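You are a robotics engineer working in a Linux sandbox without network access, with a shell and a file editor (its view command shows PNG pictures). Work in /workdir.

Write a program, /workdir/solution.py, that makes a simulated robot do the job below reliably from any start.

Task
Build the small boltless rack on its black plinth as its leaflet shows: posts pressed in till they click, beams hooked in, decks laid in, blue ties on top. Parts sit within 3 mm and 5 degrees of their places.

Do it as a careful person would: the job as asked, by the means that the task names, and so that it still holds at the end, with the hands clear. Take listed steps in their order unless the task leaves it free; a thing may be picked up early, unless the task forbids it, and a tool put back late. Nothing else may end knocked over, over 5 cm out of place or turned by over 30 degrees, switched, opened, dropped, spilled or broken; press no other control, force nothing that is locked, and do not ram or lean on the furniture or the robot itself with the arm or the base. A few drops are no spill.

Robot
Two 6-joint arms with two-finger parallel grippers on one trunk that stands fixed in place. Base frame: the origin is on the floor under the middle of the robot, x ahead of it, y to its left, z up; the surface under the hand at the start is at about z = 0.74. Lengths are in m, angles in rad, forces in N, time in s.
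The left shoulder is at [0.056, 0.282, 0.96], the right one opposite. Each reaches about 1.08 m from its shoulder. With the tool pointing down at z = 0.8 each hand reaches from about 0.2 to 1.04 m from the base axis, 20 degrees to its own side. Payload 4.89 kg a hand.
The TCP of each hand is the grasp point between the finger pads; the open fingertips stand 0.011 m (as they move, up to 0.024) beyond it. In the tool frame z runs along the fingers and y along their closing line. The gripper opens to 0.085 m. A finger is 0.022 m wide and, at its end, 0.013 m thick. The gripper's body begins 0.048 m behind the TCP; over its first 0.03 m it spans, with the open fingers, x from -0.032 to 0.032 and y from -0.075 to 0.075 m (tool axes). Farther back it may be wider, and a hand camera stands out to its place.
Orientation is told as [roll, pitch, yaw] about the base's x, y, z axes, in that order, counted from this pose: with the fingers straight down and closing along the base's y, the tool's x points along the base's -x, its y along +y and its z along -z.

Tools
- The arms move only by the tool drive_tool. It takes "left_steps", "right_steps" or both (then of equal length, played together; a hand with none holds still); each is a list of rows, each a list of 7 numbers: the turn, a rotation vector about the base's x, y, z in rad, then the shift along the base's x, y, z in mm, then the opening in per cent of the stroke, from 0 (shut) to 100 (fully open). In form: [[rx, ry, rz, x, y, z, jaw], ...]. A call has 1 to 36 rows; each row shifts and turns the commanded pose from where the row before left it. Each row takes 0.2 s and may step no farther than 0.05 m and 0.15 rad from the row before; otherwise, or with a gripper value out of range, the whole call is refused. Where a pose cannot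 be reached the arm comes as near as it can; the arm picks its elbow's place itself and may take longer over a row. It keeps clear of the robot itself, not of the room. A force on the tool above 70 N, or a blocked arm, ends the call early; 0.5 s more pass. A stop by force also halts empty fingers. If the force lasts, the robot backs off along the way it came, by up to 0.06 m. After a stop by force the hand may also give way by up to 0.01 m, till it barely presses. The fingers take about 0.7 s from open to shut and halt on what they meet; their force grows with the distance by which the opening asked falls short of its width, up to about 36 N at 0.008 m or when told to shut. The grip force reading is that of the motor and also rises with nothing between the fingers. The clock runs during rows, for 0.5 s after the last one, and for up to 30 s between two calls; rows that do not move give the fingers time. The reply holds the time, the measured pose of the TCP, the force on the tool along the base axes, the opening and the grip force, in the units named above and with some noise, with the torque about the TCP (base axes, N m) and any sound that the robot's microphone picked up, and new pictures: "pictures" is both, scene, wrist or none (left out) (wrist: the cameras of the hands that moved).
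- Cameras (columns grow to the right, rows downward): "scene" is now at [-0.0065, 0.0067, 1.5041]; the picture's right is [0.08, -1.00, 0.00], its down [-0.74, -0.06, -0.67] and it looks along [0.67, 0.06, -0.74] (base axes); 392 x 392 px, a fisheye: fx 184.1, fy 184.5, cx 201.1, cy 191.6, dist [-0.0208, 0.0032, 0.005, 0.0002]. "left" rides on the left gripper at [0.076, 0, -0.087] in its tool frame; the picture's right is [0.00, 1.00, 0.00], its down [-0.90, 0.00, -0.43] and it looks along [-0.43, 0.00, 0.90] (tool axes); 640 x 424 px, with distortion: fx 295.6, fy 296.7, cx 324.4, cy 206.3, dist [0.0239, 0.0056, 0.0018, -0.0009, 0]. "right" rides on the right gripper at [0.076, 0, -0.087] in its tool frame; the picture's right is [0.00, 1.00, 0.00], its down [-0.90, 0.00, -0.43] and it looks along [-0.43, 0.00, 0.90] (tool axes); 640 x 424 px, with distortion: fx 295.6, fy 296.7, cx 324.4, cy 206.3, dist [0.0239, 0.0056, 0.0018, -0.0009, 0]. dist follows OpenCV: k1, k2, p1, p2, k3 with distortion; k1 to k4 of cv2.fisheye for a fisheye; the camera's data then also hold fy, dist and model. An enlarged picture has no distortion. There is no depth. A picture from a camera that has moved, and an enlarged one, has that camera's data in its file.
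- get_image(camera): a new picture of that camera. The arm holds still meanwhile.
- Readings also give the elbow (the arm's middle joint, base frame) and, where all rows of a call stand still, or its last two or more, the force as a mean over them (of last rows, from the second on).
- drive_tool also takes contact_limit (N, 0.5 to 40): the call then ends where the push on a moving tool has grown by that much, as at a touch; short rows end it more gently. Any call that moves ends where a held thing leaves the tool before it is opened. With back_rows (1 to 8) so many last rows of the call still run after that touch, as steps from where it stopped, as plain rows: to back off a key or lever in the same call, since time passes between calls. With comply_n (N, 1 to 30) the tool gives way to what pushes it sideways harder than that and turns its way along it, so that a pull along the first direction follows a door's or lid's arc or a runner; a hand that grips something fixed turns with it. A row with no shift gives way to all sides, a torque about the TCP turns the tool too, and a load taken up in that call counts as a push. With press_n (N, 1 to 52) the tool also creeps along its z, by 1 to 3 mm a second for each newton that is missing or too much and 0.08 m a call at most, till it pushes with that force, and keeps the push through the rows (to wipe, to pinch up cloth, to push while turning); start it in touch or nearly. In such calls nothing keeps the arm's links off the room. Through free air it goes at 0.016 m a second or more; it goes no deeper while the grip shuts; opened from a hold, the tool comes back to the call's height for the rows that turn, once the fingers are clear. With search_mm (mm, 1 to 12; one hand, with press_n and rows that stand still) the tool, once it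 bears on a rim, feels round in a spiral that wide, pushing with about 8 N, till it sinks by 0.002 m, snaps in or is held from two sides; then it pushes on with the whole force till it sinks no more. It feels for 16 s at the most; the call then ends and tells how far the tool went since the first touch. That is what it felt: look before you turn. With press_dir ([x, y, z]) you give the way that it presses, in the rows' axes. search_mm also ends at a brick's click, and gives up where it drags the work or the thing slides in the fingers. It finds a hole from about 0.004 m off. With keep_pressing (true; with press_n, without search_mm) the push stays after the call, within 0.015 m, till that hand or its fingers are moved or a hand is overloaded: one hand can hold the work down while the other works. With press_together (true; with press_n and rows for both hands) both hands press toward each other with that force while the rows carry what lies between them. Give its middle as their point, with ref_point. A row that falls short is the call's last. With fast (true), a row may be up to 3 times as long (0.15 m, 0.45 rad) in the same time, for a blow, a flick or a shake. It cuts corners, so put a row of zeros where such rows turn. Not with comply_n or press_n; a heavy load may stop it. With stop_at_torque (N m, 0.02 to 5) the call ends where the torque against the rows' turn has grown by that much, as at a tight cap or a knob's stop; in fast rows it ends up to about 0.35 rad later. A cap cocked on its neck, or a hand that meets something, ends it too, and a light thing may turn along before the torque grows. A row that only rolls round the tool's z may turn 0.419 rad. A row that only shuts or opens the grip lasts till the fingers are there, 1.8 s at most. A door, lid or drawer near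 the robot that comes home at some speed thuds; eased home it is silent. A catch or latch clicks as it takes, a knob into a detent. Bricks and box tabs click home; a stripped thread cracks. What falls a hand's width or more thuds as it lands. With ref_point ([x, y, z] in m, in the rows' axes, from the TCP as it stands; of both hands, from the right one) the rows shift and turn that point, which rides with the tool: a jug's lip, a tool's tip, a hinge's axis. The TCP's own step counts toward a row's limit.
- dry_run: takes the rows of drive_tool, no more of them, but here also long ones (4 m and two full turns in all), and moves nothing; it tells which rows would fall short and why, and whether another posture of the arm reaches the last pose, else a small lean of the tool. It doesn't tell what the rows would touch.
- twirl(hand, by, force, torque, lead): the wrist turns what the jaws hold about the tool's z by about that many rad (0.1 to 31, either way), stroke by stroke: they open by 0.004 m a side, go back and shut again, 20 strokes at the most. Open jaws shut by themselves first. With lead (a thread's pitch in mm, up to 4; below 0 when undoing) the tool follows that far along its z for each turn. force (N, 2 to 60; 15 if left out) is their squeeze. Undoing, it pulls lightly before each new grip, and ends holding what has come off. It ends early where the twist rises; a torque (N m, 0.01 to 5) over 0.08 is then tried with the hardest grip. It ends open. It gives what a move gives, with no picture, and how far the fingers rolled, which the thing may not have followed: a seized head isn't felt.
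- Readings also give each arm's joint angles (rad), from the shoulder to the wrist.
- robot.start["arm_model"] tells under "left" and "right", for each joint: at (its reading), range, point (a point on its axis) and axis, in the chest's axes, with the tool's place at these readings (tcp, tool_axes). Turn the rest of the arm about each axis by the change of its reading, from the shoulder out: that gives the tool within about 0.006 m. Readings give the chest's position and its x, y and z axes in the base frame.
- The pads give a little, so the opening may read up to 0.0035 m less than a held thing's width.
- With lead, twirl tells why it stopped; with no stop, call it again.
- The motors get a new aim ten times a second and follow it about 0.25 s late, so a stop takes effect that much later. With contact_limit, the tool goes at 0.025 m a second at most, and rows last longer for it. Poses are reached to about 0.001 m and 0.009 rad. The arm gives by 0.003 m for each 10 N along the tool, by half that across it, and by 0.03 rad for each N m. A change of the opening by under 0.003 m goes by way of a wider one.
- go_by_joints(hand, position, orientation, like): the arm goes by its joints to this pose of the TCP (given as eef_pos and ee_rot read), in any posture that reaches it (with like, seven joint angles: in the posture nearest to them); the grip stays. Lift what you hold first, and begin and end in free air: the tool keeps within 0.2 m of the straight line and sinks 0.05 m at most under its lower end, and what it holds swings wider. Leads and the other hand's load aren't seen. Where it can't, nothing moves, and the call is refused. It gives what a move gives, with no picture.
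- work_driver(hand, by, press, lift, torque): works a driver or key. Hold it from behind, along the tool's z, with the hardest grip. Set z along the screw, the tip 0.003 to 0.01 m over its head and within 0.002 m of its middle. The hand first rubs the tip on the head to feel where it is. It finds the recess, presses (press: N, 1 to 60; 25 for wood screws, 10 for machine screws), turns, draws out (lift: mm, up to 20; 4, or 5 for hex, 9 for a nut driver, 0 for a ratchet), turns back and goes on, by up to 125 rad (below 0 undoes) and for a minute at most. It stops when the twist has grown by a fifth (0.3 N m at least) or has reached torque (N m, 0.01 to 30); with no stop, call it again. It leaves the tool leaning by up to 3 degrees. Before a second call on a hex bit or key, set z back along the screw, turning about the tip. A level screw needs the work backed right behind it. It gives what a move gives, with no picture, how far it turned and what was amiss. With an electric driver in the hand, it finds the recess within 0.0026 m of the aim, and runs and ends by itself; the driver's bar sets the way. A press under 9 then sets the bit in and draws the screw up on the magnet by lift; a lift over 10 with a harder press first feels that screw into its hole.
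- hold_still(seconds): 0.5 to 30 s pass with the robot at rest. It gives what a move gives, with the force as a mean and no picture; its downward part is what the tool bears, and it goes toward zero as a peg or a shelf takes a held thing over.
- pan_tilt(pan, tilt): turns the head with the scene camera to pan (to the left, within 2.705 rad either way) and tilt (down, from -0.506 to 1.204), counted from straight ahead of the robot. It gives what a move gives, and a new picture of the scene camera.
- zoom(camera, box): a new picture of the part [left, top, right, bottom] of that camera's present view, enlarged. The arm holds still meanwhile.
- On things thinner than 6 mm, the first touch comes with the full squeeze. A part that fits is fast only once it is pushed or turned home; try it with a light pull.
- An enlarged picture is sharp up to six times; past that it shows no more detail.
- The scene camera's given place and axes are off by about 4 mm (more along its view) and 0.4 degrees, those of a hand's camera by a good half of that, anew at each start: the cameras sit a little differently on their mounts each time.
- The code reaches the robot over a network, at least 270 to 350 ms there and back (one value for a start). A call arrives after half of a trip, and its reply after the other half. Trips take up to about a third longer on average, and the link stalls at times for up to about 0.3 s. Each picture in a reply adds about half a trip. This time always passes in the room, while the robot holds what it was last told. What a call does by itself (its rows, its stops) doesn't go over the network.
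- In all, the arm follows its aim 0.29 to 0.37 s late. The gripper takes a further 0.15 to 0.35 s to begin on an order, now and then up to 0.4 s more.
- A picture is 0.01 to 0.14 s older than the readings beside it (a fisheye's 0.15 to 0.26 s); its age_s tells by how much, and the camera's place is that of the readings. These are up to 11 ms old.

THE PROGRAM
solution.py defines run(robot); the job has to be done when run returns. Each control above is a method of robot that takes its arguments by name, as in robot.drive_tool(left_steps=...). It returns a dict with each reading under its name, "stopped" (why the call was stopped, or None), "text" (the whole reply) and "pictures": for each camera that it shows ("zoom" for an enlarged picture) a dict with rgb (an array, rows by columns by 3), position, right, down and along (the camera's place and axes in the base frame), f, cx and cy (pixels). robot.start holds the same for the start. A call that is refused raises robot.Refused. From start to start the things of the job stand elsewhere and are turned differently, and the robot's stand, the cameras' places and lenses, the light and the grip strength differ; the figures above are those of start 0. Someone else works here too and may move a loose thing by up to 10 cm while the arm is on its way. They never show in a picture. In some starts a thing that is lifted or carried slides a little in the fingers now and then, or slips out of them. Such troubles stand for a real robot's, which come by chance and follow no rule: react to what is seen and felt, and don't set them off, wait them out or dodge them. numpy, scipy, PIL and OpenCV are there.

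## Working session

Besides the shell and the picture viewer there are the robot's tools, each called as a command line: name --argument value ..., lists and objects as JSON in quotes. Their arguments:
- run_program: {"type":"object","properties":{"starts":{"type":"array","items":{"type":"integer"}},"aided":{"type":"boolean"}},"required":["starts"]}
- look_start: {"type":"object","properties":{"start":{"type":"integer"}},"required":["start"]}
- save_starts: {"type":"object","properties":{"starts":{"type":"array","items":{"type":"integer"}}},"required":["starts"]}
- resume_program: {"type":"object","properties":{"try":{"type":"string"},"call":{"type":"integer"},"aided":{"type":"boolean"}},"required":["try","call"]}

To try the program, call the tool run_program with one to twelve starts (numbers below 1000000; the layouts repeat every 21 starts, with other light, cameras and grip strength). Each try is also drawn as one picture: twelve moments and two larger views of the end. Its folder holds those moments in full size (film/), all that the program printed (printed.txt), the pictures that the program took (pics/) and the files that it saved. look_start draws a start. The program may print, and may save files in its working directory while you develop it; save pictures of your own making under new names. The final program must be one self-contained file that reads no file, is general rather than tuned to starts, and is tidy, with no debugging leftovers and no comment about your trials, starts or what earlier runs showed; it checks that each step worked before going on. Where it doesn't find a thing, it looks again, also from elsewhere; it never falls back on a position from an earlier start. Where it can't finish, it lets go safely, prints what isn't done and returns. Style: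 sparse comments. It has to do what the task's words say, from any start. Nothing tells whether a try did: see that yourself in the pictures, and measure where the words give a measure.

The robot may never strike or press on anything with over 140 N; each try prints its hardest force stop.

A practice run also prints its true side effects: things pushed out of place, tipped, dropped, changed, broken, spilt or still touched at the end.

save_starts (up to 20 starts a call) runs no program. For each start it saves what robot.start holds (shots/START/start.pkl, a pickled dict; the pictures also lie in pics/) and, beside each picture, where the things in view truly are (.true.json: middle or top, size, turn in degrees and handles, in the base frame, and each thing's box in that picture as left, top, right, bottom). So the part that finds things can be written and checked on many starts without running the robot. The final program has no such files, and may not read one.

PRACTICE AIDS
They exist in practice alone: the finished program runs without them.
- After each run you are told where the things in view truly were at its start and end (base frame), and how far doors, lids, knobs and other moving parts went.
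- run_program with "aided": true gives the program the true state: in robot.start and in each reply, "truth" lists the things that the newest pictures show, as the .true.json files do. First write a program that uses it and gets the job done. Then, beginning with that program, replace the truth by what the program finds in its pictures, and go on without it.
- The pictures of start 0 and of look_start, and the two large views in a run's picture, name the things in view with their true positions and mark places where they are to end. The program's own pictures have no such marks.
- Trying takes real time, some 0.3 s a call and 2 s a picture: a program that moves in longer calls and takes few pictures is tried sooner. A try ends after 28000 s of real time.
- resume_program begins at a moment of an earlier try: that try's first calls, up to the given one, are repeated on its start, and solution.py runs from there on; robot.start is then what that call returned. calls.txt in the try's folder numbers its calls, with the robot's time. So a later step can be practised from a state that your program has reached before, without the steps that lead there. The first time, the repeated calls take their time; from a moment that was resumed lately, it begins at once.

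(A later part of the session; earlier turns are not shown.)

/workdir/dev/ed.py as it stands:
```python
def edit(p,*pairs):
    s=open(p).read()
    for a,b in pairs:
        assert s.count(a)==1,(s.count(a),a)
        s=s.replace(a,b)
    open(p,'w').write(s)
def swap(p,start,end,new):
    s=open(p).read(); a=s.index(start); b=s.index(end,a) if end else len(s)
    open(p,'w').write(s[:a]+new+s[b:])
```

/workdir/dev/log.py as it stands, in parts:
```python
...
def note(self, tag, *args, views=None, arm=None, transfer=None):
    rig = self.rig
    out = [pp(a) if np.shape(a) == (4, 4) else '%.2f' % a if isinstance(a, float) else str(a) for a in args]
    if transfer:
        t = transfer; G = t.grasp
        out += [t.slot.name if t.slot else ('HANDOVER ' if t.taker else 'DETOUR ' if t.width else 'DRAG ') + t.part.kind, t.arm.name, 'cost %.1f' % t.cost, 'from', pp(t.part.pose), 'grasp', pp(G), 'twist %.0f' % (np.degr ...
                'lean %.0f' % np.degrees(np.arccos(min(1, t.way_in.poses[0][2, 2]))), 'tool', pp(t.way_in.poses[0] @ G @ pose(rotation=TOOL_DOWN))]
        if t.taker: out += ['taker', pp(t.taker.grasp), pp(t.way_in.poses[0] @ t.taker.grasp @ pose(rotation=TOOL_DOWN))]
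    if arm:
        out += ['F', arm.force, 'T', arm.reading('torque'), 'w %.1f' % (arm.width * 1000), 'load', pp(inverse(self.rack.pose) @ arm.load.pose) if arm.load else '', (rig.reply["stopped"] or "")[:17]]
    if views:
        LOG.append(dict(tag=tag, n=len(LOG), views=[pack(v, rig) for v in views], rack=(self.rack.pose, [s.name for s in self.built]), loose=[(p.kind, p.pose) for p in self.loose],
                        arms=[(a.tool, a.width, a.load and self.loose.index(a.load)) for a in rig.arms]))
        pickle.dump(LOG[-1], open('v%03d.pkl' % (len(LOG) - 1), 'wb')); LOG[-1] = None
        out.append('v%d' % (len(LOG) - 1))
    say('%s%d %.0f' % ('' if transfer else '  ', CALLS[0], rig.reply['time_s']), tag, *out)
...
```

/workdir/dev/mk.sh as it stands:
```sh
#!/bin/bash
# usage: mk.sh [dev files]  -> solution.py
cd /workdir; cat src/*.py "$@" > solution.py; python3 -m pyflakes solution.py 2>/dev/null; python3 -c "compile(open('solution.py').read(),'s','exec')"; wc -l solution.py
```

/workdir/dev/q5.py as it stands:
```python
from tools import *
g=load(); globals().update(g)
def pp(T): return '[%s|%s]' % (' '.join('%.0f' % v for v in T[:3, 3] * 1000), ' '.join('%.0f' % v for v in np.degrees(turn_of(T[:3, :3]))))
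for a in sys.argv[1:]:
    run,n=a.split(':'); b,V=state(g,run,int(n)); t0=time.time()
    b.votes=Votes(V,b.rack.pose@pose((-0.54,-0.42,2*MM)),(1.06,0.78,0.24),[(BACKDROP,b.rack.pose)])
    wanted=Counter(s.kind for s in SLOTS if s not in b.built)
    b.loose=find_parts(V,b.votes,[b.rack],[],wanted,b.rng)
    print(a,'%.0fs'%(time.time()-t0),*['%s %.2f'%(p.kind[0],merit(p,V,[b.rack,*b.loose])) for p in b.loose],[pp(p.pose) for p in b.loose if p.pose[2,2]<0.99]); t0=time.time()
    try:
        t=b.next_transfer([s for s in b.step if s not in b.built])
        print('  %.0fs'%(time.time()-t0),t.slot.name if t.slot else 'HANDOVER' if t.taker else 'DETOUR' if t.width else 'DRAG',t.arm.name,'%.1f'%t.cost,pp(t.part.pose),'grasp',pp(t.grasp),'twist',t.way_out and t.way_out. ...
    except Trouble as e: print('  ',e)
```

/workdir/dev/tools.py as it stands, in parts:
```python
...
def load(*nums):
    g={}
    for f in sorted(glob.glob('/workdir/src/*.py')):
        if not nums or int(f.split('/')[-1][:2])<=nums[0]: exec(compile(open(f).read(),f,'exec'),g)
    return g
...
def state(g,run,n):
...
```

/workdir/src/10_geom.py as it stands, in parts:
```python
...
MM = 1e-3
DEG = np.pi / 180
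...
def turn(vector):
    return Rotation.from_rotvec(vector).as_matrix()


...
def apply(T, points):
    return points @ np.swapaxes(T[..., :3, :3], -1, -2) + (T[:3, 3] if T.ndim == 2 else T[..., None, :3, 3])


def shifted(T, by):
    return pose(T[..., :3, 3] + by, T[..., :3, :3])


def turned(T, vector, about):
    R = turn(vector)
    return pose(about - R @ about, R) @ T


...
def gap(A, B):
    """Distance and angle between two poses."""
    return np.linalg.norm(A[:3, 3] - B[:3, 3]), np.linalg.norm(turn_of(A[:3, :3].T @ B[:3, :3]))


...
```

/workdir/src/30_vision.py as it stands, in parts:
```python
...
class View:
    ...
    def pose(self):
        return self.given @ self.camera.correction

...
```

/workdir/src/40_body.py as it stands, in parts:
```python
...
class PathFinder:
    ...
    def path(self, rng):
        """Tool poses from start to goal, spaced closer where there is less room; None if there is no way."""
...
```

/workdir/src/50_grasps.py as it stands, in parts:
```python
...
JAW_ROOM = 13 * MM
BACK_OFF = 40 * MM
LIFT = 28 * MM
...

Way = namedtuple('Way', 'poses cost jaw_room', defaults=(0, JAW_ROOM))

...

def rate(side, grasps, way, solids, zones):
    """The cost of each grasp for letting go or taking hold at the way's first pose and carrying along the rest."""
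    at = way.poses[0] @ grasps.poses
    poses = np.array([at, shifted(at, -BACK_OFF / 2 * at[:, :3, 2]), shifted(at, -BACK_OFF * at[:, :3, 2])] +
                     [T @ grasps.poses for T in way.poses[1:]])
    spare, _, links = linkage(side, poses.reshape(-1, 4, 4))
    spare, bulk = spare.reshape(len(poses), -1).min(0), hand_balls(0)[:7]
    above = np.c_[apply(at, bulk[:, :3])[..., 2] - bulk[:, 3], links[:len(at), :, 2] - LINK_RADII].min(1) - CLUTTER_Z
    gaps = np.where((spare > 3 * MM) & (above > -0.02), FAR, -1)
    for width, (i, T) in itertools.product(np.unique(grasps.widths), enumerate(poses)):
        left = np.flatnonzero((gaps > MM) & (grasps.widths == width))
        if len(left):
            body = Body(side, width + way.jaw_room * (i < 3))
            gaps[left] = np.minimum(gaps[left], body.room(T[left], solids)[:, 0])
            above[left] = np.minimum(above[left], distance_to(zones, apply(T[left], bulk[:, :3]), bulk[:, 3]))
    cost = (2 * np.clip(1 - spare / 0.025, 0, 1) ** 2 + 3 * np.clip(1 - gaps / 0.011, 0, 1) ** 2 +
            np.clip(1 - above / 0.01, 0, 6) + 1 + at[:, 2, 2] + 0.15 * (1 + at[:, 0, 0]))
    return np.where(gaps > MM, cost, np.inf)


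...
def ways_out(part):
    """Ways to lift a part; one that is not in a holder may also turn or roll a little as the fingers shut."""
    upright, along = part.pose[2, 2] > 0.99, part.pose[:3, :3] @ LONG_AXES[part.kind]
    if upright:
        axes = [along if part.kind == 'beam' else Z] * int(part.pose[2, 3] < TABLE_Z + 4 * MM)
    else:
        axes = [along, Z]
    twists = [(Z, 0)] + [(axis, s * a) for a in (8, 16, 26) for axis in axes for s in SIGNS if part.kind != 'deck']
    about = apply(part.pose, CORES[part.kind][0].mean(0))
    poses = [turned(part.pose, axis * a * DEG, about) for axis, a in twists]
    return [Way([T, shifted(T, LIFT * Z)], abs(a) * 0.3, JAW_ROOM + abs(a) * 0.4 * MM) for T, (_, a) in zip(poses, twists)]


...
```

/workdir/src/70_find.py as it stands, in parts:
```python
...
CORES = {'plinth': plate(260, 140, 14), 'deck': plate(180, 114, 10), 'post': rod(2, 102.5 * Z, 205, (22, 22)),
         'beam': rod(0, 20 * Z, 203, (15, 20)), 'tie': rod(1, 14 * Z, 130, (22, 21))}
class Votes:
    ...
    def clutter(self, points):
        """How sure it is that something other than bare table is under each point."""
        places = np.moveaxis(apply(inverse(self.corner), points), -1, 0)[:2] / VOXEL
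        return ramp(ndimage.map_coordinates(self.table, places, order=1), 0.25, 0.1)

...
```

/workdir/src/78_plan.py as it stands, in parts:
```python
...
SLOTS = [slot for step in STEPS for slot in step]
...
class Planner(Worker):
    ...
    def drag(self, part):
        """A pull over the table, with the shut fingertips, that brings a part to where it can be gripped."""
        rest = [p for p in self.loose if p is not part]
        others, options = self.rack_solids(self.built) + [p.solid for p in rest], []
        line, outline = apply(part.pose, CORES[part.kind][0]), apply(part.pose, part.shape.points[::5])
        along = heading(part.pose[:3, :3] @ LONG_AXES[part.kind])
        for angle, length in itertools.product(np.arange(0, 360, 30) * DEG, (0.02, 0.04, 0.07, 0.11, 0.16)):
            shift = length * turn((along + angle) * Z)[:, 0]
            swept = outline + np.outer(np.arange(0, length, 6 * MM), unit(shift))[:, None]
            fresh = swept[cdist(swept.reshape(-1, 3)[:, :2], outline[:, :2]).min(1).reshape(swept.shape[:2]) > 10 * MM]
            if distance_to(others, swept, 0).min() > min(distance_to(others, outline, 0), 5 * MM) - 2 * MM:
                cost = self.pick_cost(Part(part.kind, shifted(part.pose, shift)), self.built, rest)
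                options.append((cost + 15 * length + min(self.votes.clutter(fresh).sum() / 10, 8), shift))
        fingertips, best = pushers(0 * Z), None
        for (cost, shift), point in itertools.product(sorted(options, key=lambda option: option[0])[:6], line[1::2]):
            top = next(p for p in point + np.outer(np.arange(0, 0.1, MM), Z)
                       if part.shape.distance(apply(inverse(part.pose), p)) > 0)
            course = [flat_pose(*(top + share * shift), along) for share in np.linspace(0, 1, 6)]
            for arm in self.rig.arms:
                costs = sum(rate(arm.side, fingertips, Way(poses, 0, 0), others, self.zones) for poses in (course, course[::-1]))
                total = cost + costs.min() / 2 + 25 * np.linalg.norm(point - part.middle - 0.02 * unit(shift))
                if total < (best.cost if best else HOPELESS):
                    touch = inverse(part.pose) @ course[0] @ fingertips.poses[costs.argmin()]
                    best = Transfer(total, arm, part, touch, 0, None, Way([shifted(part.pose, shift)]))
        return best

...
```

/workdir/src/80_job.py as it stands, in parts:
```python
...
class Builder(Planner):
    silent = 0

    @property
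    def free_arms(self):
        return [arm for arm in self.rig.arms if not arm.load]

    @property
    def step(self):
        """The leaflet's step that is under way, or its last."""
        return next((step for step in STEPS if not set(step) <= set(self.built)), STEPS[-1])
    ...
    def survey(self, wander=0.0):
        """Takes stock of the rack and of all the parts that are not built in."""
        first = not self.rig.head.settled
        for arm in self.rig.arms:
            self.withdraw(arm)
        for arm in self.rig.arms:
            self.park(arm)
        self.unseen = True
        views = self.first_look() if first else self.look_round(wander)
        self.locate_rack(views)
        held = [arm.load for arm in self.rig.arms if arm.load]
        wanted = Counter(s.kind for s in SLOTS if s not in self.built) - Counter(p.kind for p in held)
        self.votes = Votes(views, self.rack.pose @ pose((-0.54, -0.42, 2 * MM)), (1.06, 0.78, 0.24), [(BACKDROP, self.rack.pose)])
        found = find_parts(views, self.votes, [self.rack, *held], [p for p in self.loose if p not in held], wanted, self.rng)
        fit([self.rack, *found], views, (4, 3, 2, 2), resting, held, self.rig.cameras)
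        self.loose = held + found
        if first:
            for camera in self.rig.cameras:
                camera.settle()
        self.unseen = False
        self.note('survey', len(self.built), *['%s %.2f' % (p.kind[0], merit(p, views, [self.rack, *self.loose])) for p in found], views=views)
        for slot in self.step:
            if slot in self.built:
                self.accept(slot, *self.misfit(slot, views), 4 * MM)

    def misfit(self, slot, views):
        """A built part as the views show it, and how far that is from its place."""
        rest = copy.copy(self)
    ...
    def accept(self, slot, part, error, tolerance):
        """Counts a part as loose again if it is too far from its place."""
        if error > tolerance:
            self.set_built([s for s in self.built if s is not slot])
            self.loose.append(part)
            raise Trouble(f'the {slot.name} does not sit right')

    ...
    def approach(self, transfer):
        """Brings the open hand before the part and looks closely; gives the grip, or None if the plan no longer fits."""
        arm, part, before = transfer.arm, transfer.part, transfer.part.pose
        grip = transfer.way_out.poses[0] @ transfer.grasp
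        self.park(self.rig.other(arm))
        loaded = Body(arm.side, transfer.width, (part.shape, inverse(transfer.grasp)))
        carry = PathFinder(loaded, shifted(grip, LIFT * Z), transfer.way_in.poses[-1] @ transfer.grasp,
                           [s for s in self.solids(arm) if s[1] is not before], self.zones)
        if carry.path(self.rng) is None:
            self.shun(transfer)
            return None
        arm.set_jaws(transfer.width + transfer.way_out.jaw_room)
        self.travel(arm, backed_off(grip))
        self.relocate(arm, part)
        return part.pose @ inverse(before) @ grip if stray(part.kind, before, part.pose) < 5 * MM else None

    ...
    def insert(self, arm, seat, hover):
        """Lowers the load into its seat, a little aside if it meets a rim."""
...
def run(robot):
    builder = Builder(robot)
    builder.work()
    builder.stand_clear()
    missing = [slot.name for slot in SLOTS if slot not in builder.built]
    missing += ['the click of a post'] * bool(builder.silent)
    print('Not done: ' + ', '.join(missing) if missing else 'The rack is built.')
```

run_program --starts '[35,36,37,38,39,40,41]'

```text
start 35: the program ran to its end; ended at 1270 s after 563 calls; force stops 0; side effects: none; picture: runs/025_start35/film.png
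truly, at the start (base frame, m): rack plinth middle [0.897, -0.118, 0.759], turned -100.0 degrees; rack beam middle [0.629, -0.016, 0.753], turned -88.0 degrees; rack beam middle [0.691, -0.135, 0.761], turned -90.0 degrees; rack deck middle [0.692, -0.399, 0.757], turned 86.0 degrees; rack beam middle [0.728, -0.135, 0.761], turned -90.0 degrees; rack beam middle [0.763, -0.107, 0.759], turned -86.0 degrees; rack deck middle [0.841, -0.385, 0.757], turned -97.0 degrees; end tie middle [0.716, 0.176, 0.75], turned -66.0 degrees; end tie middle [0.992, 0.161, 0.75], turned 175.0 degrees; rack post middle [0.904, 0.207, 0.843], turned 87.0 degrees; rack post middle [1.044, 0.135, 0.842], turned 14.0 degrees; rack post middle [0.89, 0.11, 0.85], turned 27.0 degrees; rack post middle [0.67, 0.051, 0.842], turned 3.0 degrees
truly, at the end (base frame, m): rack plinth middle [0.898, -0.118, 0.759], turned -100.0 degrees; rack beam middle [0.949, -0.128, 0.85], turned -100.0 degrees; rack beam middle [0.846, -0.109, 0.85], turned -100.0 degrees; rack deck middle [0.897, -0.118, 0.943], turned 80.0 degrees; rack beam middle [0.949, -0.127, 0.92], turned -100.0 degrees; rack beam middle [0.846, -0.109, 0.92], turned 80.0 degrees; rack deck middle [0.898, -0.118, 0.873], turned -100.0 degrees; end tie middle [0.879, -0.226, 0.96], turned -100.0 degrees; end tie middle [0.917, -0.01, 0.96], turned -100.0 degrees; rack post middle [0.968, -0.019, 0.859], turned 79.0 degrees; rack post middle [0.865, -0.001, 0.859], turned -99.0 degrees; rack post middle [0.93, -0.236, 0.859], turned 81.0 degrees; rack post middle [0.827, -0.217, 0.859], turned 80.0 degrees
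Setback: the post slipped out of the fingers
Setback: something is in the way to the tie
The rack is built.

start 36: the program ran to its end; ended at 1517 s after 628 calls; force stops 0; side effects: none; picture: runs/025_start36/film.png
truly, at the start (base frame, m): rack plinth middle [0.873, 0.014, 0.759], turned -93.0 degrees; rack beam middle [0.625, 0.049, 0.753], turned 90.0 degrees; rack beam middle [0.692, 0.015, 0.761], turned -90.0 degrees; rack deck middle [0.698, -0.228, 0.757], turned -85.0 degrees; rack beam middle [0.729, 0.015, 0.761], turned -90.0 degrees; rack beam middle [0.766, 0.015, 0.761], turned -90.0 degrees; rack deck middle [0.914, -0.241, 0.757], turned -153.0 degrees; end tie middle [0.682, 0.264, 0.75], turned 168.0 degrees; end tie middle [1.05, 0.175, 0.75], turned 144.0 degrees; rack post middle [0.812, 0.194, 0.842], turned 158.0 degrees; rack post middle [0.885, 0.291, 0.85], turned 72.0 degrees; rack post middle [0.736, 0.203, 0.842], turned -81.0 degrees; rack post middle [0.753, 0.296, 0.842], turned -180.0 degrees; white tray middle [0.73, 0.54, 0.76], turned -90.0 degrees
truly, at the end (base frame, m): rack plinth middle [0.873, 0.014, 0.759], turned -93.0 degrees; rack beam middle [0.924, 0.011, 0.85], turned 86.0 degrees; rack beam middle [0.925, 0.01, 0.92], turned -93.0 degrees; rack deck middle [0.872, 0.014, 0.943], turned -93.0 degrees; rack beam middle [0.821, 0.017, 0.92], turned -93.0 degrees; rack beam middle [0.82, 0.017, 0.85], turned 87.0 degrees; rack deck middle [0.873, 0.014, 0.873], turned -94.0 degrees; end tie middle [0.879, 0.124, 0.96], turned 87.0 degrees; end tie middle [0.867, -0.096, 0.96], turned -93.0 degrees; rack post middle [0.918, -0.099, 0.859], turned 87.0 degrees; rack post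 middle [0.827, 0.127, 0.859], turned 86.0 degrees; rack post middle [0.814, -0.093, 0.859], turned -93.0 degrees; rack post middle [0.931, 0.121, 0.859], turned 87.0 degrees
Setback: something is in the way to the tie
Setback: something is in the way to the tie
Setback: something is in the way to the tie
Setback: the tie is not where it was
The rack is built.

start 37: the program ran to its end; ended at 1088 s after 515 calls; force stops 0; side effects: none; picture: runs/025_start37/film.png
truly, at the start (base frame, m): rack plinth middle [0.89, -0.085, 0.759], turned -90.0 degrees; rack beam middle [0.655, -0.085, 0.761], turned -90.0 degrees; rack beam middle [0.692, -0.085, 0.761], turned -90.0 degrees; rack deck middle [0.707, -0.343, 0.757], turned -77.0 degrees; rack beam middle [0.731, -0.033, 0.759], turned -92.0 degrees; rack beam middle [0.766, -0.085, 0.761], turned -90.0 degrees; rack deck middle [0.909, -0.318, 0.757], turned -179.0 degrees; end tie middle [0.657, 0.11, 0.75], turned -149.0 degrees; end tie middle [0.739, 0.177, 0.75], turned -13.0 degrees; rack post middle [0.986, 0.088, 0.842], turned 82.0 degrees; rack post middle [0.807, 0.219, 0.842], turned 127.0 degrees; rack post middle [0.704, 0.112, 0.778], turned 119.0 degrees; rack post middle [0.896, 0.288, 0.842], turned 141.0 degrees; white tray middle [0.73, 0.44, 0.76], turned -90.0 degrees
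truly, at the end (base frame, m): rack plinth middle [0.89, -0.085, 0.759], turned -90.0 degrees; rack beam middle [0.942, -0.085, 0.92], turned -90.0 degrees; rack beam middle [0.942, -0.085, 0.85], turned -90.0 degrees; rack deck middle [0.891, -0.085, 0.943], turned -90.0 degrees; rack beam middle [0.838, -0.085, 0.92], turned 90.0 degrees; rack beam middle [0.838, -0.085, 0.85], turned 90.0 degrees; rack deck middle [0.89, -0.084, 0.873], turned 90.0 degrees; end tie middle [0.89, -0.195, 0.96], turned -90.0 degrees; end tie middle [0.89, 0.025, 0.96], turned -90.0 degrees; rack post middle [0.942, 0.025, 0.859], turned 90.0 degrees; rack post middle [0.942, -0.195, 0.859], turned 90.0 degrees; rack post middle [0.838, -0.195, 0.859], turned -90.0 degrees; rack post middle [0.838, 0.025, 0.859], turned 89.0 degrees
The rack is built.

start 38: the program ran to its end; ended at 1031 s after 488 calls; force stops 0; side effects: none; picture: runs/025_start38/film.png
truly, at the start (base frame, m): rack plinth middle [0.936, -0.156, 0.759], turned -98.0 degrees; rack beam middle [0.704, -0.135, 0.761], turned -90.0 degrees; rack beam middle [0.741, -0.135, 0.761], turned -90.0 degrees; rack deck middle [0.746, -0.389, 0.757], turned -106.0 degrees; rack beam middle [0.778, -0.135, 0.761], turned -90.0 degrees; rack beam middle [0.815, -0.135, 0.761], turned -90.0 degrees; rack deck middle [0.926, -0.417, 0.757], turned -103.0 degrees; end tie middle [0.723, 0.096, 0.75], turned -170.0 degrees; end tie middle [1.014, 0.233, 0.75], turned -81.0 degrees; rack post middle [0.806, 0.162, 0.842], turned 144.0 degrees; rack post middle [0.903, 0.219, 0.842], turned -88.0 degrees; rack post middle [1.04, 0.056, 0.842], turned -98.0 degrees; rack post middle [0.799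, 0.046, 0.842], turned 90.0 degrees; white tray middle [0.78, 0.39, 0.76], turned -90.0 degrees
truly, at the end (base frame, m): rack plinth middle [0.936, -0.156, 0.759], turned -98.0 degrees; rack beam middle [0.885, -0.149, 0.85], turned -98.0 degrees; rack beam middle [0.988, -0.163, 0.92], turned 82.0 degrees; rack deck middle [0.936, -0.156, 0.873], turned -98.0 degrees; rack beam middle [0.885, -0.149, 0.92], turned -98.0 degrees; rack beam middle [0.988, -0.164, 0.85], turned 82.0 degrees; rack deck middle [0.936, -0.157, 0.943], turned -98.0 degrees; end tie middle [0.921, -0.265, 0.96], turned -98.0 degrees; end tie middle [0.952, -0.047, 0.96], turned -98.0 degrees; rack post middle [0.973, -0.272, 0.859], turned 83.0 degrees; rack post middle [0.9, -0.04, 0.859], turned -98.0 degrees; rack post middle [1.003, -0.054, 0.859], turned -98.0 degrees; rack post middle [0.87, -0.258, 0.859], turned 82.0 degrees
The rack is built.

start 39: the program ran to its end; ended at 1073 s after 501 calls; force stops 0; side effects: none; picture: runs/025_start39/film.png
truly, at the start (base frame, m): rack plinth middle [0.894, -0.1, 0.759], turned -87.0 degrees; rack beam middle [0.654, -0.085, 0.761], turned -90.0 degrees; rack beam middle [0.691, -0.085, 0.761], turned -90.0 degrees; rack deck middle [0.712, -0.358, 0.757], turned -9.0 degrees; rack beam middle [0.728, -0.085, 0.761], turned -90.0 degrees; rack beam middle [0.696, -0.25, 0.753], turned -5.0 degrees; rack deck middle [0.93, -0.357, 0.757], turned -86.0 degrees; end tie middle [0.671, 0.177, 0.75], turned 18.0 degrees; end tie middle [0.773, 0.123, 0.75], turned 24.0 degrees; rack post middle [0.858, 0.25, 0.843], turned -132.0 degrees; rack post middle [0.667, 0.06, 0.842], turned 55.0 degrees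; rack post middle [1.017, 0.169, 0.842], turned -133.0 degrees; rack post middle [0.978, 0.285, 0.842], turned 8.0 degrees
truly, at the end (base frame, m): rack plinth middle [0.893, -0.1, 0.759], turned -87.0 degrees; rack beam middle [0.842, -0.102, 0.92], turned 93.0 degrees; rack beam middle [0.946, -0.097, 0.92], turned 92.0 degrees; rack deck middle [0.893, -0.099, 0.873], turned -88.0 degrees; rack beam middle [0.842, -0.102, 0.85], turned 93.0 degrees; rack beam middle [0.945, -0.097, 0.85], turned -88.0 degrees; rack deck middle [0.893, -0.1, 0.943], turned -88.0 degrees; end tie middle [0.898, -0.209, 0.96], turned 92.0 degrees; end tie middle [0.889, 0.01, 0.96], turned 92.0 degrees; rack post middle [0.941, 0.012, 0.859], turned -87.0 degrees; rack post middle [0.95, -0.207, 0.859], turned 93.0 degrees; rack post middle [0.846, -0.212, 0.859], turned -87.0 degrees; rack post middle [0.837, 0.008, 0.859], turned -87.0 degrees
The rack is built.

start 40: the program ran to its end; ended at 1227 s after 516 calls; force stops 0; side effects: none; picture: runs/025_start40/film.png
truly, at the start (base frame, m): rack plinth middle [0.89, 0.015, 0.759], turned -90.0 degrees; rack beam middle [0.615, 0.03, 0.753], turned -97.0 degrees; rack beam middle [0.664, 0.028, 0.761], turned 88.0 degrees; rack deck middle [0.723, -0.236, 0.757], turned -91.0 degrees; rack beam middle [0.729, 0.015, 0.761], turned -90.0 degrees; rack beam middle [0.773, 0.026, 0.758], turned 78.0 degrees; rack deck middle [0.914, -0.271, 0.757], turned 16.0 degrees; end tie middle [0.653, 0.289, 0.75], turned -151.0 degrees; end tie middle [0.732, 0.225, 0.75], turned 0.0 degrees; rack post middle [0.749, 0.335, 0.842], turned -31.0 degrees; rack post middle [0.776, 0.171, 0.842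], turned -86.0 degrees; rack post middle [0.843, 0.183, 0.842], turned -31.0 degrees; rack post middle [0.791, 0.259, 0.842], turned 132.0 degrees
truly, at the end (base frame, m): rack plinth middle [0.89, 0.015, 0.759], turned -90.0 degrees; rack beam middle [0.942, 0.014, 0.92], turned 90.0 degrees; rack beam middle [0.838, 0.015, 0.92], turned 90.0 degrees; rack deck middle [0.889, 0.015, 0.943], turned -90.0 degrees; rack beam middle [0.942, 0.015, 0.85], turned 90.0 degrees; rack beam middle [0.838, 0.015, 0.85], turned -90.0 degrees; rack deck middle [0.889, 0.014, 0.873], turned 90.0 degrees; end tie middle [0.89, 0.125, 0.96], turned -90.0 degrees; end tie middle [0.89, -0.095, 0.96], turned -90.0 degrees; rack post middle [0.942, 0.125, 0.859], turned -91.0 degrees; rack post middle [0.838, -0.095, 0.859], turned -90.0 degrees; rack post middle [0.838, 0.125, 0.859], turned -91.0 degrees; rack post middle [0.942, -0.095, 0.859], turned 90.0 degrees
The rack is built.

start 41: the program ran to its end; ended at 1213 s after 566 calls; force stops 0; side effects: none; picture: runs/025_start41/film.png
truly, at the start (base frame, m): rack plinth middle [0.882, -0.067, 0.759], turned -97.0 degrees; rack beam middle [0.657, -0.035, 0.759], turned 87.0 degrees; rack beam middle [0.691, -0.085, 0.761], turned -90.0 degrees; rack deck middle [0.694, -0.357, 0.757], turned -88.0 degrees; rack beam middle [0.728, -0.085, 0.761], turned -90.0 degrees; rack beam middle [0.765, -0.085, 0.761], turned -90.0 degrees; rack deck middle [0.854, -0.321, 0.757], turned 78.0 degrees; end tie middle [0.702, 0.19, 0.75], turned -10.0 degrees; end tie middle [0.782, 0.169, 0.75], turned 5.0 degrees; rack post middle [1.001, 0.279, 0.842], turned -55.0 degrees; rack post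 middle [0.712, 0.086, 0.842], turned -29.0 degrees; rack post middle [1.013, 0.107, 0.842], turned 157.0 degrees; rack post middle [0.934, 0.334, 0.842], turned 142.0 degrees
truly, at the end (base frame, m): rack plinth middle [0.882, -0.067, 0.759], turned -97.0 degrees; rack beam middle [0.83, -0.061, 0.92], turned 83.0 degrees; rack beam middle [0.934, -0.073, 0.92], turned -97.0 degrees; rack deck middle [0.882, -0.068, 0.943], turned -97.0 degrees; rack beam middle [0.83, -0.061, 0.85], turned 83.0 degrees; rack beam middle [0.934, -0.073, 0.85], turned 83.0 degrees; rack deck middle [0.882, -0.067, 0.873], turned 83.0 degrees; end tie middle [0.869, -0.176, 0.96], turned -97.0 degrees; end tie middle [0.895, 0.042, 0.96], turned 83.0 degrees; rack post middle [0.817, -0.17, 0.859], turned -97.0 degrees; rack post middle [0.921, -0.182, 0.859], turned -97.0 degrees; rack post middle [0.843, 0.049, 0.859], turned 84.0 degrees; rack post middle [0.946, 0.036, 0.859], turned 84.0 degrees
Setback: the beam slipped out of the fingers
Setback: the deck is not where it was
The rack is built.
```

```bash
cd /workdir && for s in 35 36 41; do echo == $s; grep -B4 -A2 "TROUBLE" runs/025_start$s/log.txt | grep -v "nudge\|misfit\|placed\|height" | cut -c1-250; done
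```

```text
== 35
24 61 transfer far left post left cost 0.7 from [904.7 207.3 740.3|0.0 -0.0 86.4] grasp [0.0 9.5 197.5|100.8 100.8 -41.8] twist 0 lean 0 tool [958.3 -17.4 953.4|-4.0 -44.9 -9.6]
  29 100 prelook [0.2 0.9 0.8|0.0 -0.0 1.0] 0.57 0.76 v1
  34 112 grasp F [-0.12 -0.16 -0.11] T [-0.02  0.02 -0.05] w 16.1 load  
    call 36 drive_tool stopped in row 8 (left hand): the held thing left the tool; the commanded pose is now the measured one
TROUBLE 36 the post slipped out of the fingers
  57 172 survey 0 d 0.84 d 0.82 b 0.84 b 0.77 b 0.73 b 0.71 t 0.80 t 0.78 p 0.70 p 0.67 p 0.66 p 0.64 v2
57 172 transfer far right post right cost 0.5 from [890.3 110.0 748.1|-0.0 0.0 -153.0] grasp [6.7 0.0 199.6|173.9 0.0 -46.6] twist 0 lean 0 tool [927.8 -242.2 955.4|20.9 -24.9 77.9]
--
440 978 transfer left tie left cost 6.8 from [992.8 161.1 740.5|0.0 -0.0 -5.0] grasp [0.0 31.7 34.3|111.6 111.6 -27.8] twist 16 lean 0 tool [885.3 -3.8 984.1|-2.5 -27.9 -10.1]
  447 999 prelook [-0.3 1.4 0.6|-0.0 -0.0 -0.1] 0.63 0.83 v55
TROUBLE 450 something is in the way to the tie
  472 1066 survey 10 t 0.76 t 0.78 v56
472 1066 transfer left tie left cost 7.1 from [992.8 160.2 740.8|0.0 -0.0 -5.0] grasp [0.0 9.7 34.3|111.6 111.6 -27.8] twist 16 lean 0 tool [907.1 -8.2 983.7|-2.5 -27.9 -10.0]
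== 36
79 207 transfer DETOUR tie left cost 9.8 from [1049.4 173.8 740.8|-0.0 -0.0 -35.6] grasp [0.0 -56.2 32.8|-106.7 -106.7 -34.7] twist 16 lean 0 tool [620.2 -351.6 772.8|54.5 1.8 -167.8]
  85 230 prelook [0.1 -1.6 -0.9|0.0 0.0 0.1] 0.89 1.09 v9
TROUBLE 88 something is in the way to the tie
  110 297 survey 2 d 0.83 d 0.84 b 0.85 b 0.74 b 0.72 b 0.69 t 0.78 t 0.74 p 0.70 p 0.62 v10
110 297 transfer DETOUR tie left cost 13.3 from [1051.9 175.9 740.3|0.0 -0.0 -34.8] grasp [0.0 -58.7 30.7|-100.8 -100.8 -41.8] twist 16 lean 0 tool [638.4 327.1 770.7|-29.8 38.0 72.0]
  115 328 prelook [0.3 1.6 -4.3|0.0 -0.0 0.1] 0.69 0.89 v11
TROUBLE 118 something is in the way to the tie
  140 394 survey 2 d 0.85 d 0.83 b 0.87 b 0.76 b 0.73 b 0.71 t 0.78 t 0.75 p 0.71 p 0.68 v12
140 394 transfer DETOUR tie left cost 15.1 from [1061.1 192.4 740.8|-0.0 -0.0 -30.6] grasp [0.0 -61.2 33.2|-100.8 -100.8 -41.8] twist 26 lean 0 tool [652.9 372.4 773.2|-28.5 38.7 68.7]
  145 430 prelook [0.8 1.1 -3.6|0.0 0.0 -0.1] 0.64 0.84 v13
TROUBLE 149 something is in the way to the tie
  171 498 survey 2 d 0.86 d 0.83 b 0.85 b 0.78 b 0.74 b 0.74 t 0.76 t 0.60 p 0.71 p 0.68 v14
--
485 1156 transfer DRAG tie left cost 4.7 from [1063.7 192.4 740.1|-0.0 -0.0 -29.9] grasp [-8.6 12.5 44.6|-100.8 100.8 -41.8] twist 0 lean 0 tool [982.2 346.0 784.7|-40.7 -23.5 56.8]
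  491 1182 pressed F [0.5 0.  3.4] T [-0.03 -0.02 -0.01] w 0.1 load  
  493 1193 pulled F [-1.4  0.4 -0.3] T [ 0.   -0.03  0.03] w 0.1 load  
  498 1199 prelook [4.1 -9.2 2.6|0.0 0.0 -1.1] 0.12 0.14 v58
TROUBLE 498 the tie is not where it was
  519 1262 survey 10 t 0.77 t 0.76 v59
519 1262 transfer HANDOVER tie left cost 8.5 from [1007.3 299.4 751.9|-97.5 48.0 94.7] grasp [-21.2 12.2 16.5|-52.4 90.7 -90.7] twist 0 lean 46 tool [571.3 -4.9 1089.9|-44.0 36.2 -9.2] taker [0.0 -30.1 31.2|-111.6 111.6 27.8] [528.4 -29.8 1090.8|43.6
== 41
206 456 transfer lower near beam right cost 0.6 from [728.2 -85.6 748.5|-0.0 -0.0 89.8] grasp [2.3 0.0 33.3|-0.0 -170.0 -0.0] twist 0 lean 0 tool [830.6 -59.1 870.6|-7.2 8.2 82.9]
  212 481 prelook [2.3 1.1 2.1|-0.0 -0.0 -0.1] 0.59 0.73 v23
  216 490 grasp F [ 0.78 -0.01  0.24] T [ 0.01 -0.05  0.09] w 10.1 load  
    call 217 drive_tool stopped in row 6 (right hand): the held thing left the tool; the commanded pose is now the measured one
TROUBLE 217 the beam slipped out of the fingers
  238 548 survey 5 d 0.87 d 0.86 b 0.79 b 0.69 b 0.72 t 0.81 t 0.78 v24
--
410 876 transfer upper deck right cost 0.1 from [692.9 -356.9 741.2|-0.0 0.0 -88.3] grasp [0.0 -2.3 39.2|-122.0 122.0 10.7] twist 0 lean 0 tool [879.0 -67.3 965.5|-0.6 -10.0 -7.0]
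  415 888 prelook [14.4 1.6 -5.2|0.0 -0.0 -3.0] 0.02 -0.00 v49
TROUBLE 415 the deck is not where it was
  436 940 survey 9 d 0.86 t 0.81 t 0.71 v50
436 940 transfer upper deck right cost 0.1 from [778.9 -390.1 741.5|-0.0 0.0 -87.4] grasp [0.0 -2.3 39.2|-122.0 122.0 10.7] twist 0 lean 0 tool [879.8 -67.4 965.4|-0.6 -10.0 -6.9]
```

```bash
cd /workdir && python3 - <<'E'
import sys; sys.path.insert(0,'dev')
from ed import *
edit('src/50_grasps.py',("Way = namedtuple('Way', 'poses cost jaw_room', defaults=(0, JAW_ROOM))","Way = namedtuple('Way', 'poses cost jaw_room twist', defaults=(0, JAW_ROOM, 0 * Z))"),
("""def rate(side, grasps, way, solids, zones):
""",'''def grips(way, grasps):
    """The tool poses along a way for these grasps, twisted about the fingertips."""
    poses, R = np.array([T @ grasps for T in way.poses]), turn(way.twist)
    to_tips = 18 * MM * poses[..., :3, 2]
    return pose(poses[..., :3, 3] + to_tips - to_tips @ R.T, R @ poses[..., :3, :3])


def rate(side, grasps, way, solids, zones):
'''),
("""    at = way.poses[0] @ grasps.poses
    poses = np.array([at, shifted(at, -BACK_OFF / 2 * at[:, :3, 2]), shifted(at, -BACK_OFF * at[:, :3, 2])] +
                     [T @ grasps.poses for T in way.poses[1:]])
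""","""    at, *onward = grips(way, grasps.poses)
    poses = np.array([shifted(at, -share * BACK_OFF * at[:, :3, 2]) for share in (0, 0.5, 1)] + onward)
"""),
("""    about = apply(part.pose, CORES[part.kind][0].mean(0))
    poses = [turned(part.pose, axis * a * DEG, about) for axis, a in twists]
    return [Way([T, shifted(T, LIFT * Z)], abs(a) * 0.3, JAW_ROOM + abs(a) * 0.4 * MM) for T, (_, a) in zip(poses, twists)]
""","""    poses = [part.pose, shifted(part.pose, LIFT * Z)]
    return [Way(poses, abs(a) * 0.3, JAW_ROOM + abs(a) * 0.6 * MM, axis * a * DEG) for axis, a in twists]
"""))
edit('src/80_job.py',("grip = transfer.way_out.poses[0] @ transfer.grasp","grip = grips(transfer.way_out, transfer.grasp)[0]"))
edit('src/78_plan.py',("options.append((cost + 15 * length + min(self.votes.clutter(fresh).sum() / 10, 8), shift))",
"cost += length * (15 + 30 * abs(np.sin(angle))) + min(self.votes.clutter(fresh).sum() / 10, 8)\n                options.append((cost, shift))"))
edit('dev/log.py',("(np.degrees(gap(t.way_out.poses[0], t.part.pose)[1]) if t.way_out else 0)","(t.way_out.cost / 0.3 if t.way_out else 0)"))
E
cat > dev/q7.py <<'E'
from tools import *
g=load(); globals().update(g)
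import re
for run in sys.argv[1:]:
    n=int(re.findall(r'survey .* v(\d+)',open(f'/workdir/runs/{run}/log.txt').read())[-1]); b,V=state(g,run,n)
    out=[]
    def note(tag,name,T,s,c): out.append('%.2f/%d'%(s,c))
    b.note=note
    for s in b.built:
        e=b.misfit(s,V)[1]; out[-1]+=':%.1f'%(e*1000)
    print(run,*out)
E
cd dev; python3 q7.py 024_start30 025_start3{5,6,7,8,9} 025_start4{0,1} 023_start{25,31,32,33} 021_start{23,26,27,28,29}; python3 q5.py 025_start36:8 025_start36:10 2>&1 | tail
```

```text
024_start30 0.39/556:0.2 0.35/439:0.4 0.07/1026:inf 0.51/955:0.4 0.30/17:0.4 0.19/553:inf 0.36/851:3.9 0.31/62:0.5 0.18/554:inf 0.47/1163:1.9 0.21/678:0.9 0.63/743:0.6
025_start35 0.37/547:0.4 0.43/398:0.6 0.46/971:0.5 0.52/965:0.6 0.32/18:1.3 0.60/563:0.7 0.34/908:1.3 0.32/90:0.2 0.71/463:0.5 0.42/1137:0.6 0.56/827:0.3 0.58/732:0.7
025_start36 0.36/543:0.1 0.36/413:0.1 0.45/1049:0.1 0.50/962:0.3 0.30/25:0.2 0.58/567:0.5 0.41/1070:1.1 0.36/74:0.6 0.73/476:0.1 0.49/1312:0.6 0.56/952:0.5 0.59/817:0.5
025_start37 0.46/577:0.7 0.41/397:0.7 0.49/1043:0.9 0.51/951:0.6 0.29/34:0.9 0.65/557:0.4 0.43/858:2.1 0.34/80:0.3 0.70/477:0.2 0.46/1467:0.4 0.65/875:0.2 0.65/752:0.6
025_start38 0.43/584:0.3 0.36/419:0.6 0.48/1041:0.2 0.47/959:0.9 0.24/27:0.8 0.62/588:0.4 0.42/1079:4.0 0.40/72:0.9 0.66/569:0.2 0.48/1355:0.8 0.58/837:0.4 0.58/729:0.5
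025_start39 0.51/591:0.0 0.44/413:0.6 0.47/1031:0.7 0.51/951:0.6 0.36/33:0.0 0.68/557:0.2 0.44/825:2.0 0.31/75:0.5 0.69/515:0.2 0.47/1041:0.4 0.67/779:0.3 0.65/756:0.4
025_start40 0.38/557:0.0 0.40/395:0.3 0.46/1006:0.5 0.50/936:0.5 0.17/33:1.2 0.60/565:0.6 0.38/758:1.5 0.33/75:0.6 0.63/549:0.4 0.44/1132:0.7 0.52/896:0.9 0.60/712:0.8
025_start41 0.52/513:0.8 0.41/409:0.5 0.43/1089:0.7 0.49/953:0.5 0.44/16:0.9 0.68/538:0.4 0.45/1028:1.1 0.35/89:0.2 0.72/519:0.2 0.45/1209:1.2 0.61/972:0.6 0.63/633:0.5
023_start25 0.43/600:0.2 0.35/407:0.2 0.46/1032:0.3 0.50/945:0.4 0.20/35:0.3 0.67/522:0.3 0.44/994:1.4 0.33/71:0.3 0.69/498:0.1 0.51/1366:0.6 0.61/828:0.3 0.52/736:0.7
023_start31 0.50/442:0.0 0.31/391:0.6 0.49/986:0.5 0.41/895:0.9 0.29/20:0.9 0.66/531:0.5 0.34/704:1.6 0.34/51:0.1 0.73/440:0.3 0.46/1230:0.7 0.63/696:0.4 0.52/665:0.7
023_start32 0.40/605:0.5 0.33/402:0.1 0.36/1066:0.7 0.42/951:0.3 0.12/35:0.7 0.59/575:0.8 0.37/1029:3.6 0.30/67:0.6 0.67/501:0.3 0.38/1330:3.6 0.56/833:0.3 0.56/709:0.6
023_start33 0.41/543:0.7 0.40/652:0.1 0.42/823:0.7 0.43/1102:0.6 0.24/98:0.4 0.69/539:1.3 0.45/1162:4.1 0.35/155:0.8 0.76/397:0.2 0.49/1346:1.3 0.53/857:0.9 0.53/776:1.0
021_start23 0.50/730:0.8 0.38/373:0.2 0.50/1085:0.6 0.48/885:0.2 0.46/22:0.5 0.62/567:0.1 0.48/1109:0.7 0.41/53:0.1 0.67/482:0.3 0.54/1501:0.6 0.66/966:0.1 0.62/799:0.5
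021_start26 0.40/574:0.7 0.34/696:0.3 0.45/928:0.8 0.45/1134:0.7 0.21/108:0.9 0.71/543:0.7 0.41/993:2.0 0.28/150:0.4 0.78/408:0.5 0.53/1648:0.8 0.62/874:0.5 0.59/926:0.8
021_start27 0.32/527:0.6 0.40/649:0.8 0.42/904:0.5 0.43/1142:0.9 0.15/104:0.5 0.58/602:1.0 0.41/1218:4.7 0.23/145:1.4 0.71/441:0.5 0.45/1041:1.0 0.47/828:0.8 0.54/765:0.7
021_start28 0.43/546:0.1 0.38/423:0.1 0.44/1027:0.8 0.51/929:0.3 0.42/21:0.5 0.62/600:0.6 0.37/868:1.5 0.43/62:0.3 0.74/463:0.1 0.47/1217:1.1 0.61/786:0.4 0.59/738:0.6
021_start29 0.44/584:0.4 0.30/453:0.3 0.49/1084:0.6 0.46/933:0.5 0.16/18:0.8 0.57/585:1.0 0.38/1117:1.2 0.37/68:0.2 0.69/454:0.4 0.45/1298:1.0 0.60/839:0.4 0.56/804:0.6
025_start36:8 24s d 0.77 d 0.74 b 0.84 b 0.78 b 0.25 b 0.63 t 0.71 t 0.64 p 0.77 p 0.76 ['[641 14 808|-80 80 -65]', '[1204 199 762|-27 -86 -5]', '[1158 306 833|37 -67 13]', '[881 280 768|-42 69 52]']
  4s DETOUR left 11.9 [1054 177 737|-0 -0 144] grasp [0 34 33|107 -107 35] twist 26.0 to [1043 313 740|0 0 109] tool [1034 149 770|39 20 -121]
025_start36:10 25s d 0.84 d 0.83 b 0.85 b 0.74 b 0.72 b 0.69 t 0.78 t 0.74 p 0.70 p 0.62 []
  8s DETOUR left 13.1 [1052 176 740|-0 -0 145] grasp [0 59 31|101 -101 42] twist 26.0 to [625 299 740|0 0 -6] tool [1018 128 771|49 25 -117]
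```

```bash
cd /workdir && python3 - <<'E'
import sys; sys.path.insert(0,'dev')
from ed import *
edit('src/80_job.py',("    silent = 0\n","    silent, amiss = 0, ()\n"),
("""                self.accept(slot, *self.misfit(slot, views), 4 * MM)
""","""                self.accept(slot, *self.misfit(slot, views), 4 * MM)
        if len(self.built) == len(SLOTS):
            self.amiss = [slot for slot in SLOTS if self.misfit(slot, views)[1] > 6 * MM]
"""),
("if slot not in builder.built]","if slot not in builder.built or slot in builder.amiss]"))
E
dev/mk.sh dev/log.py dev/drill.py
```

```text
2017 solution.py
```

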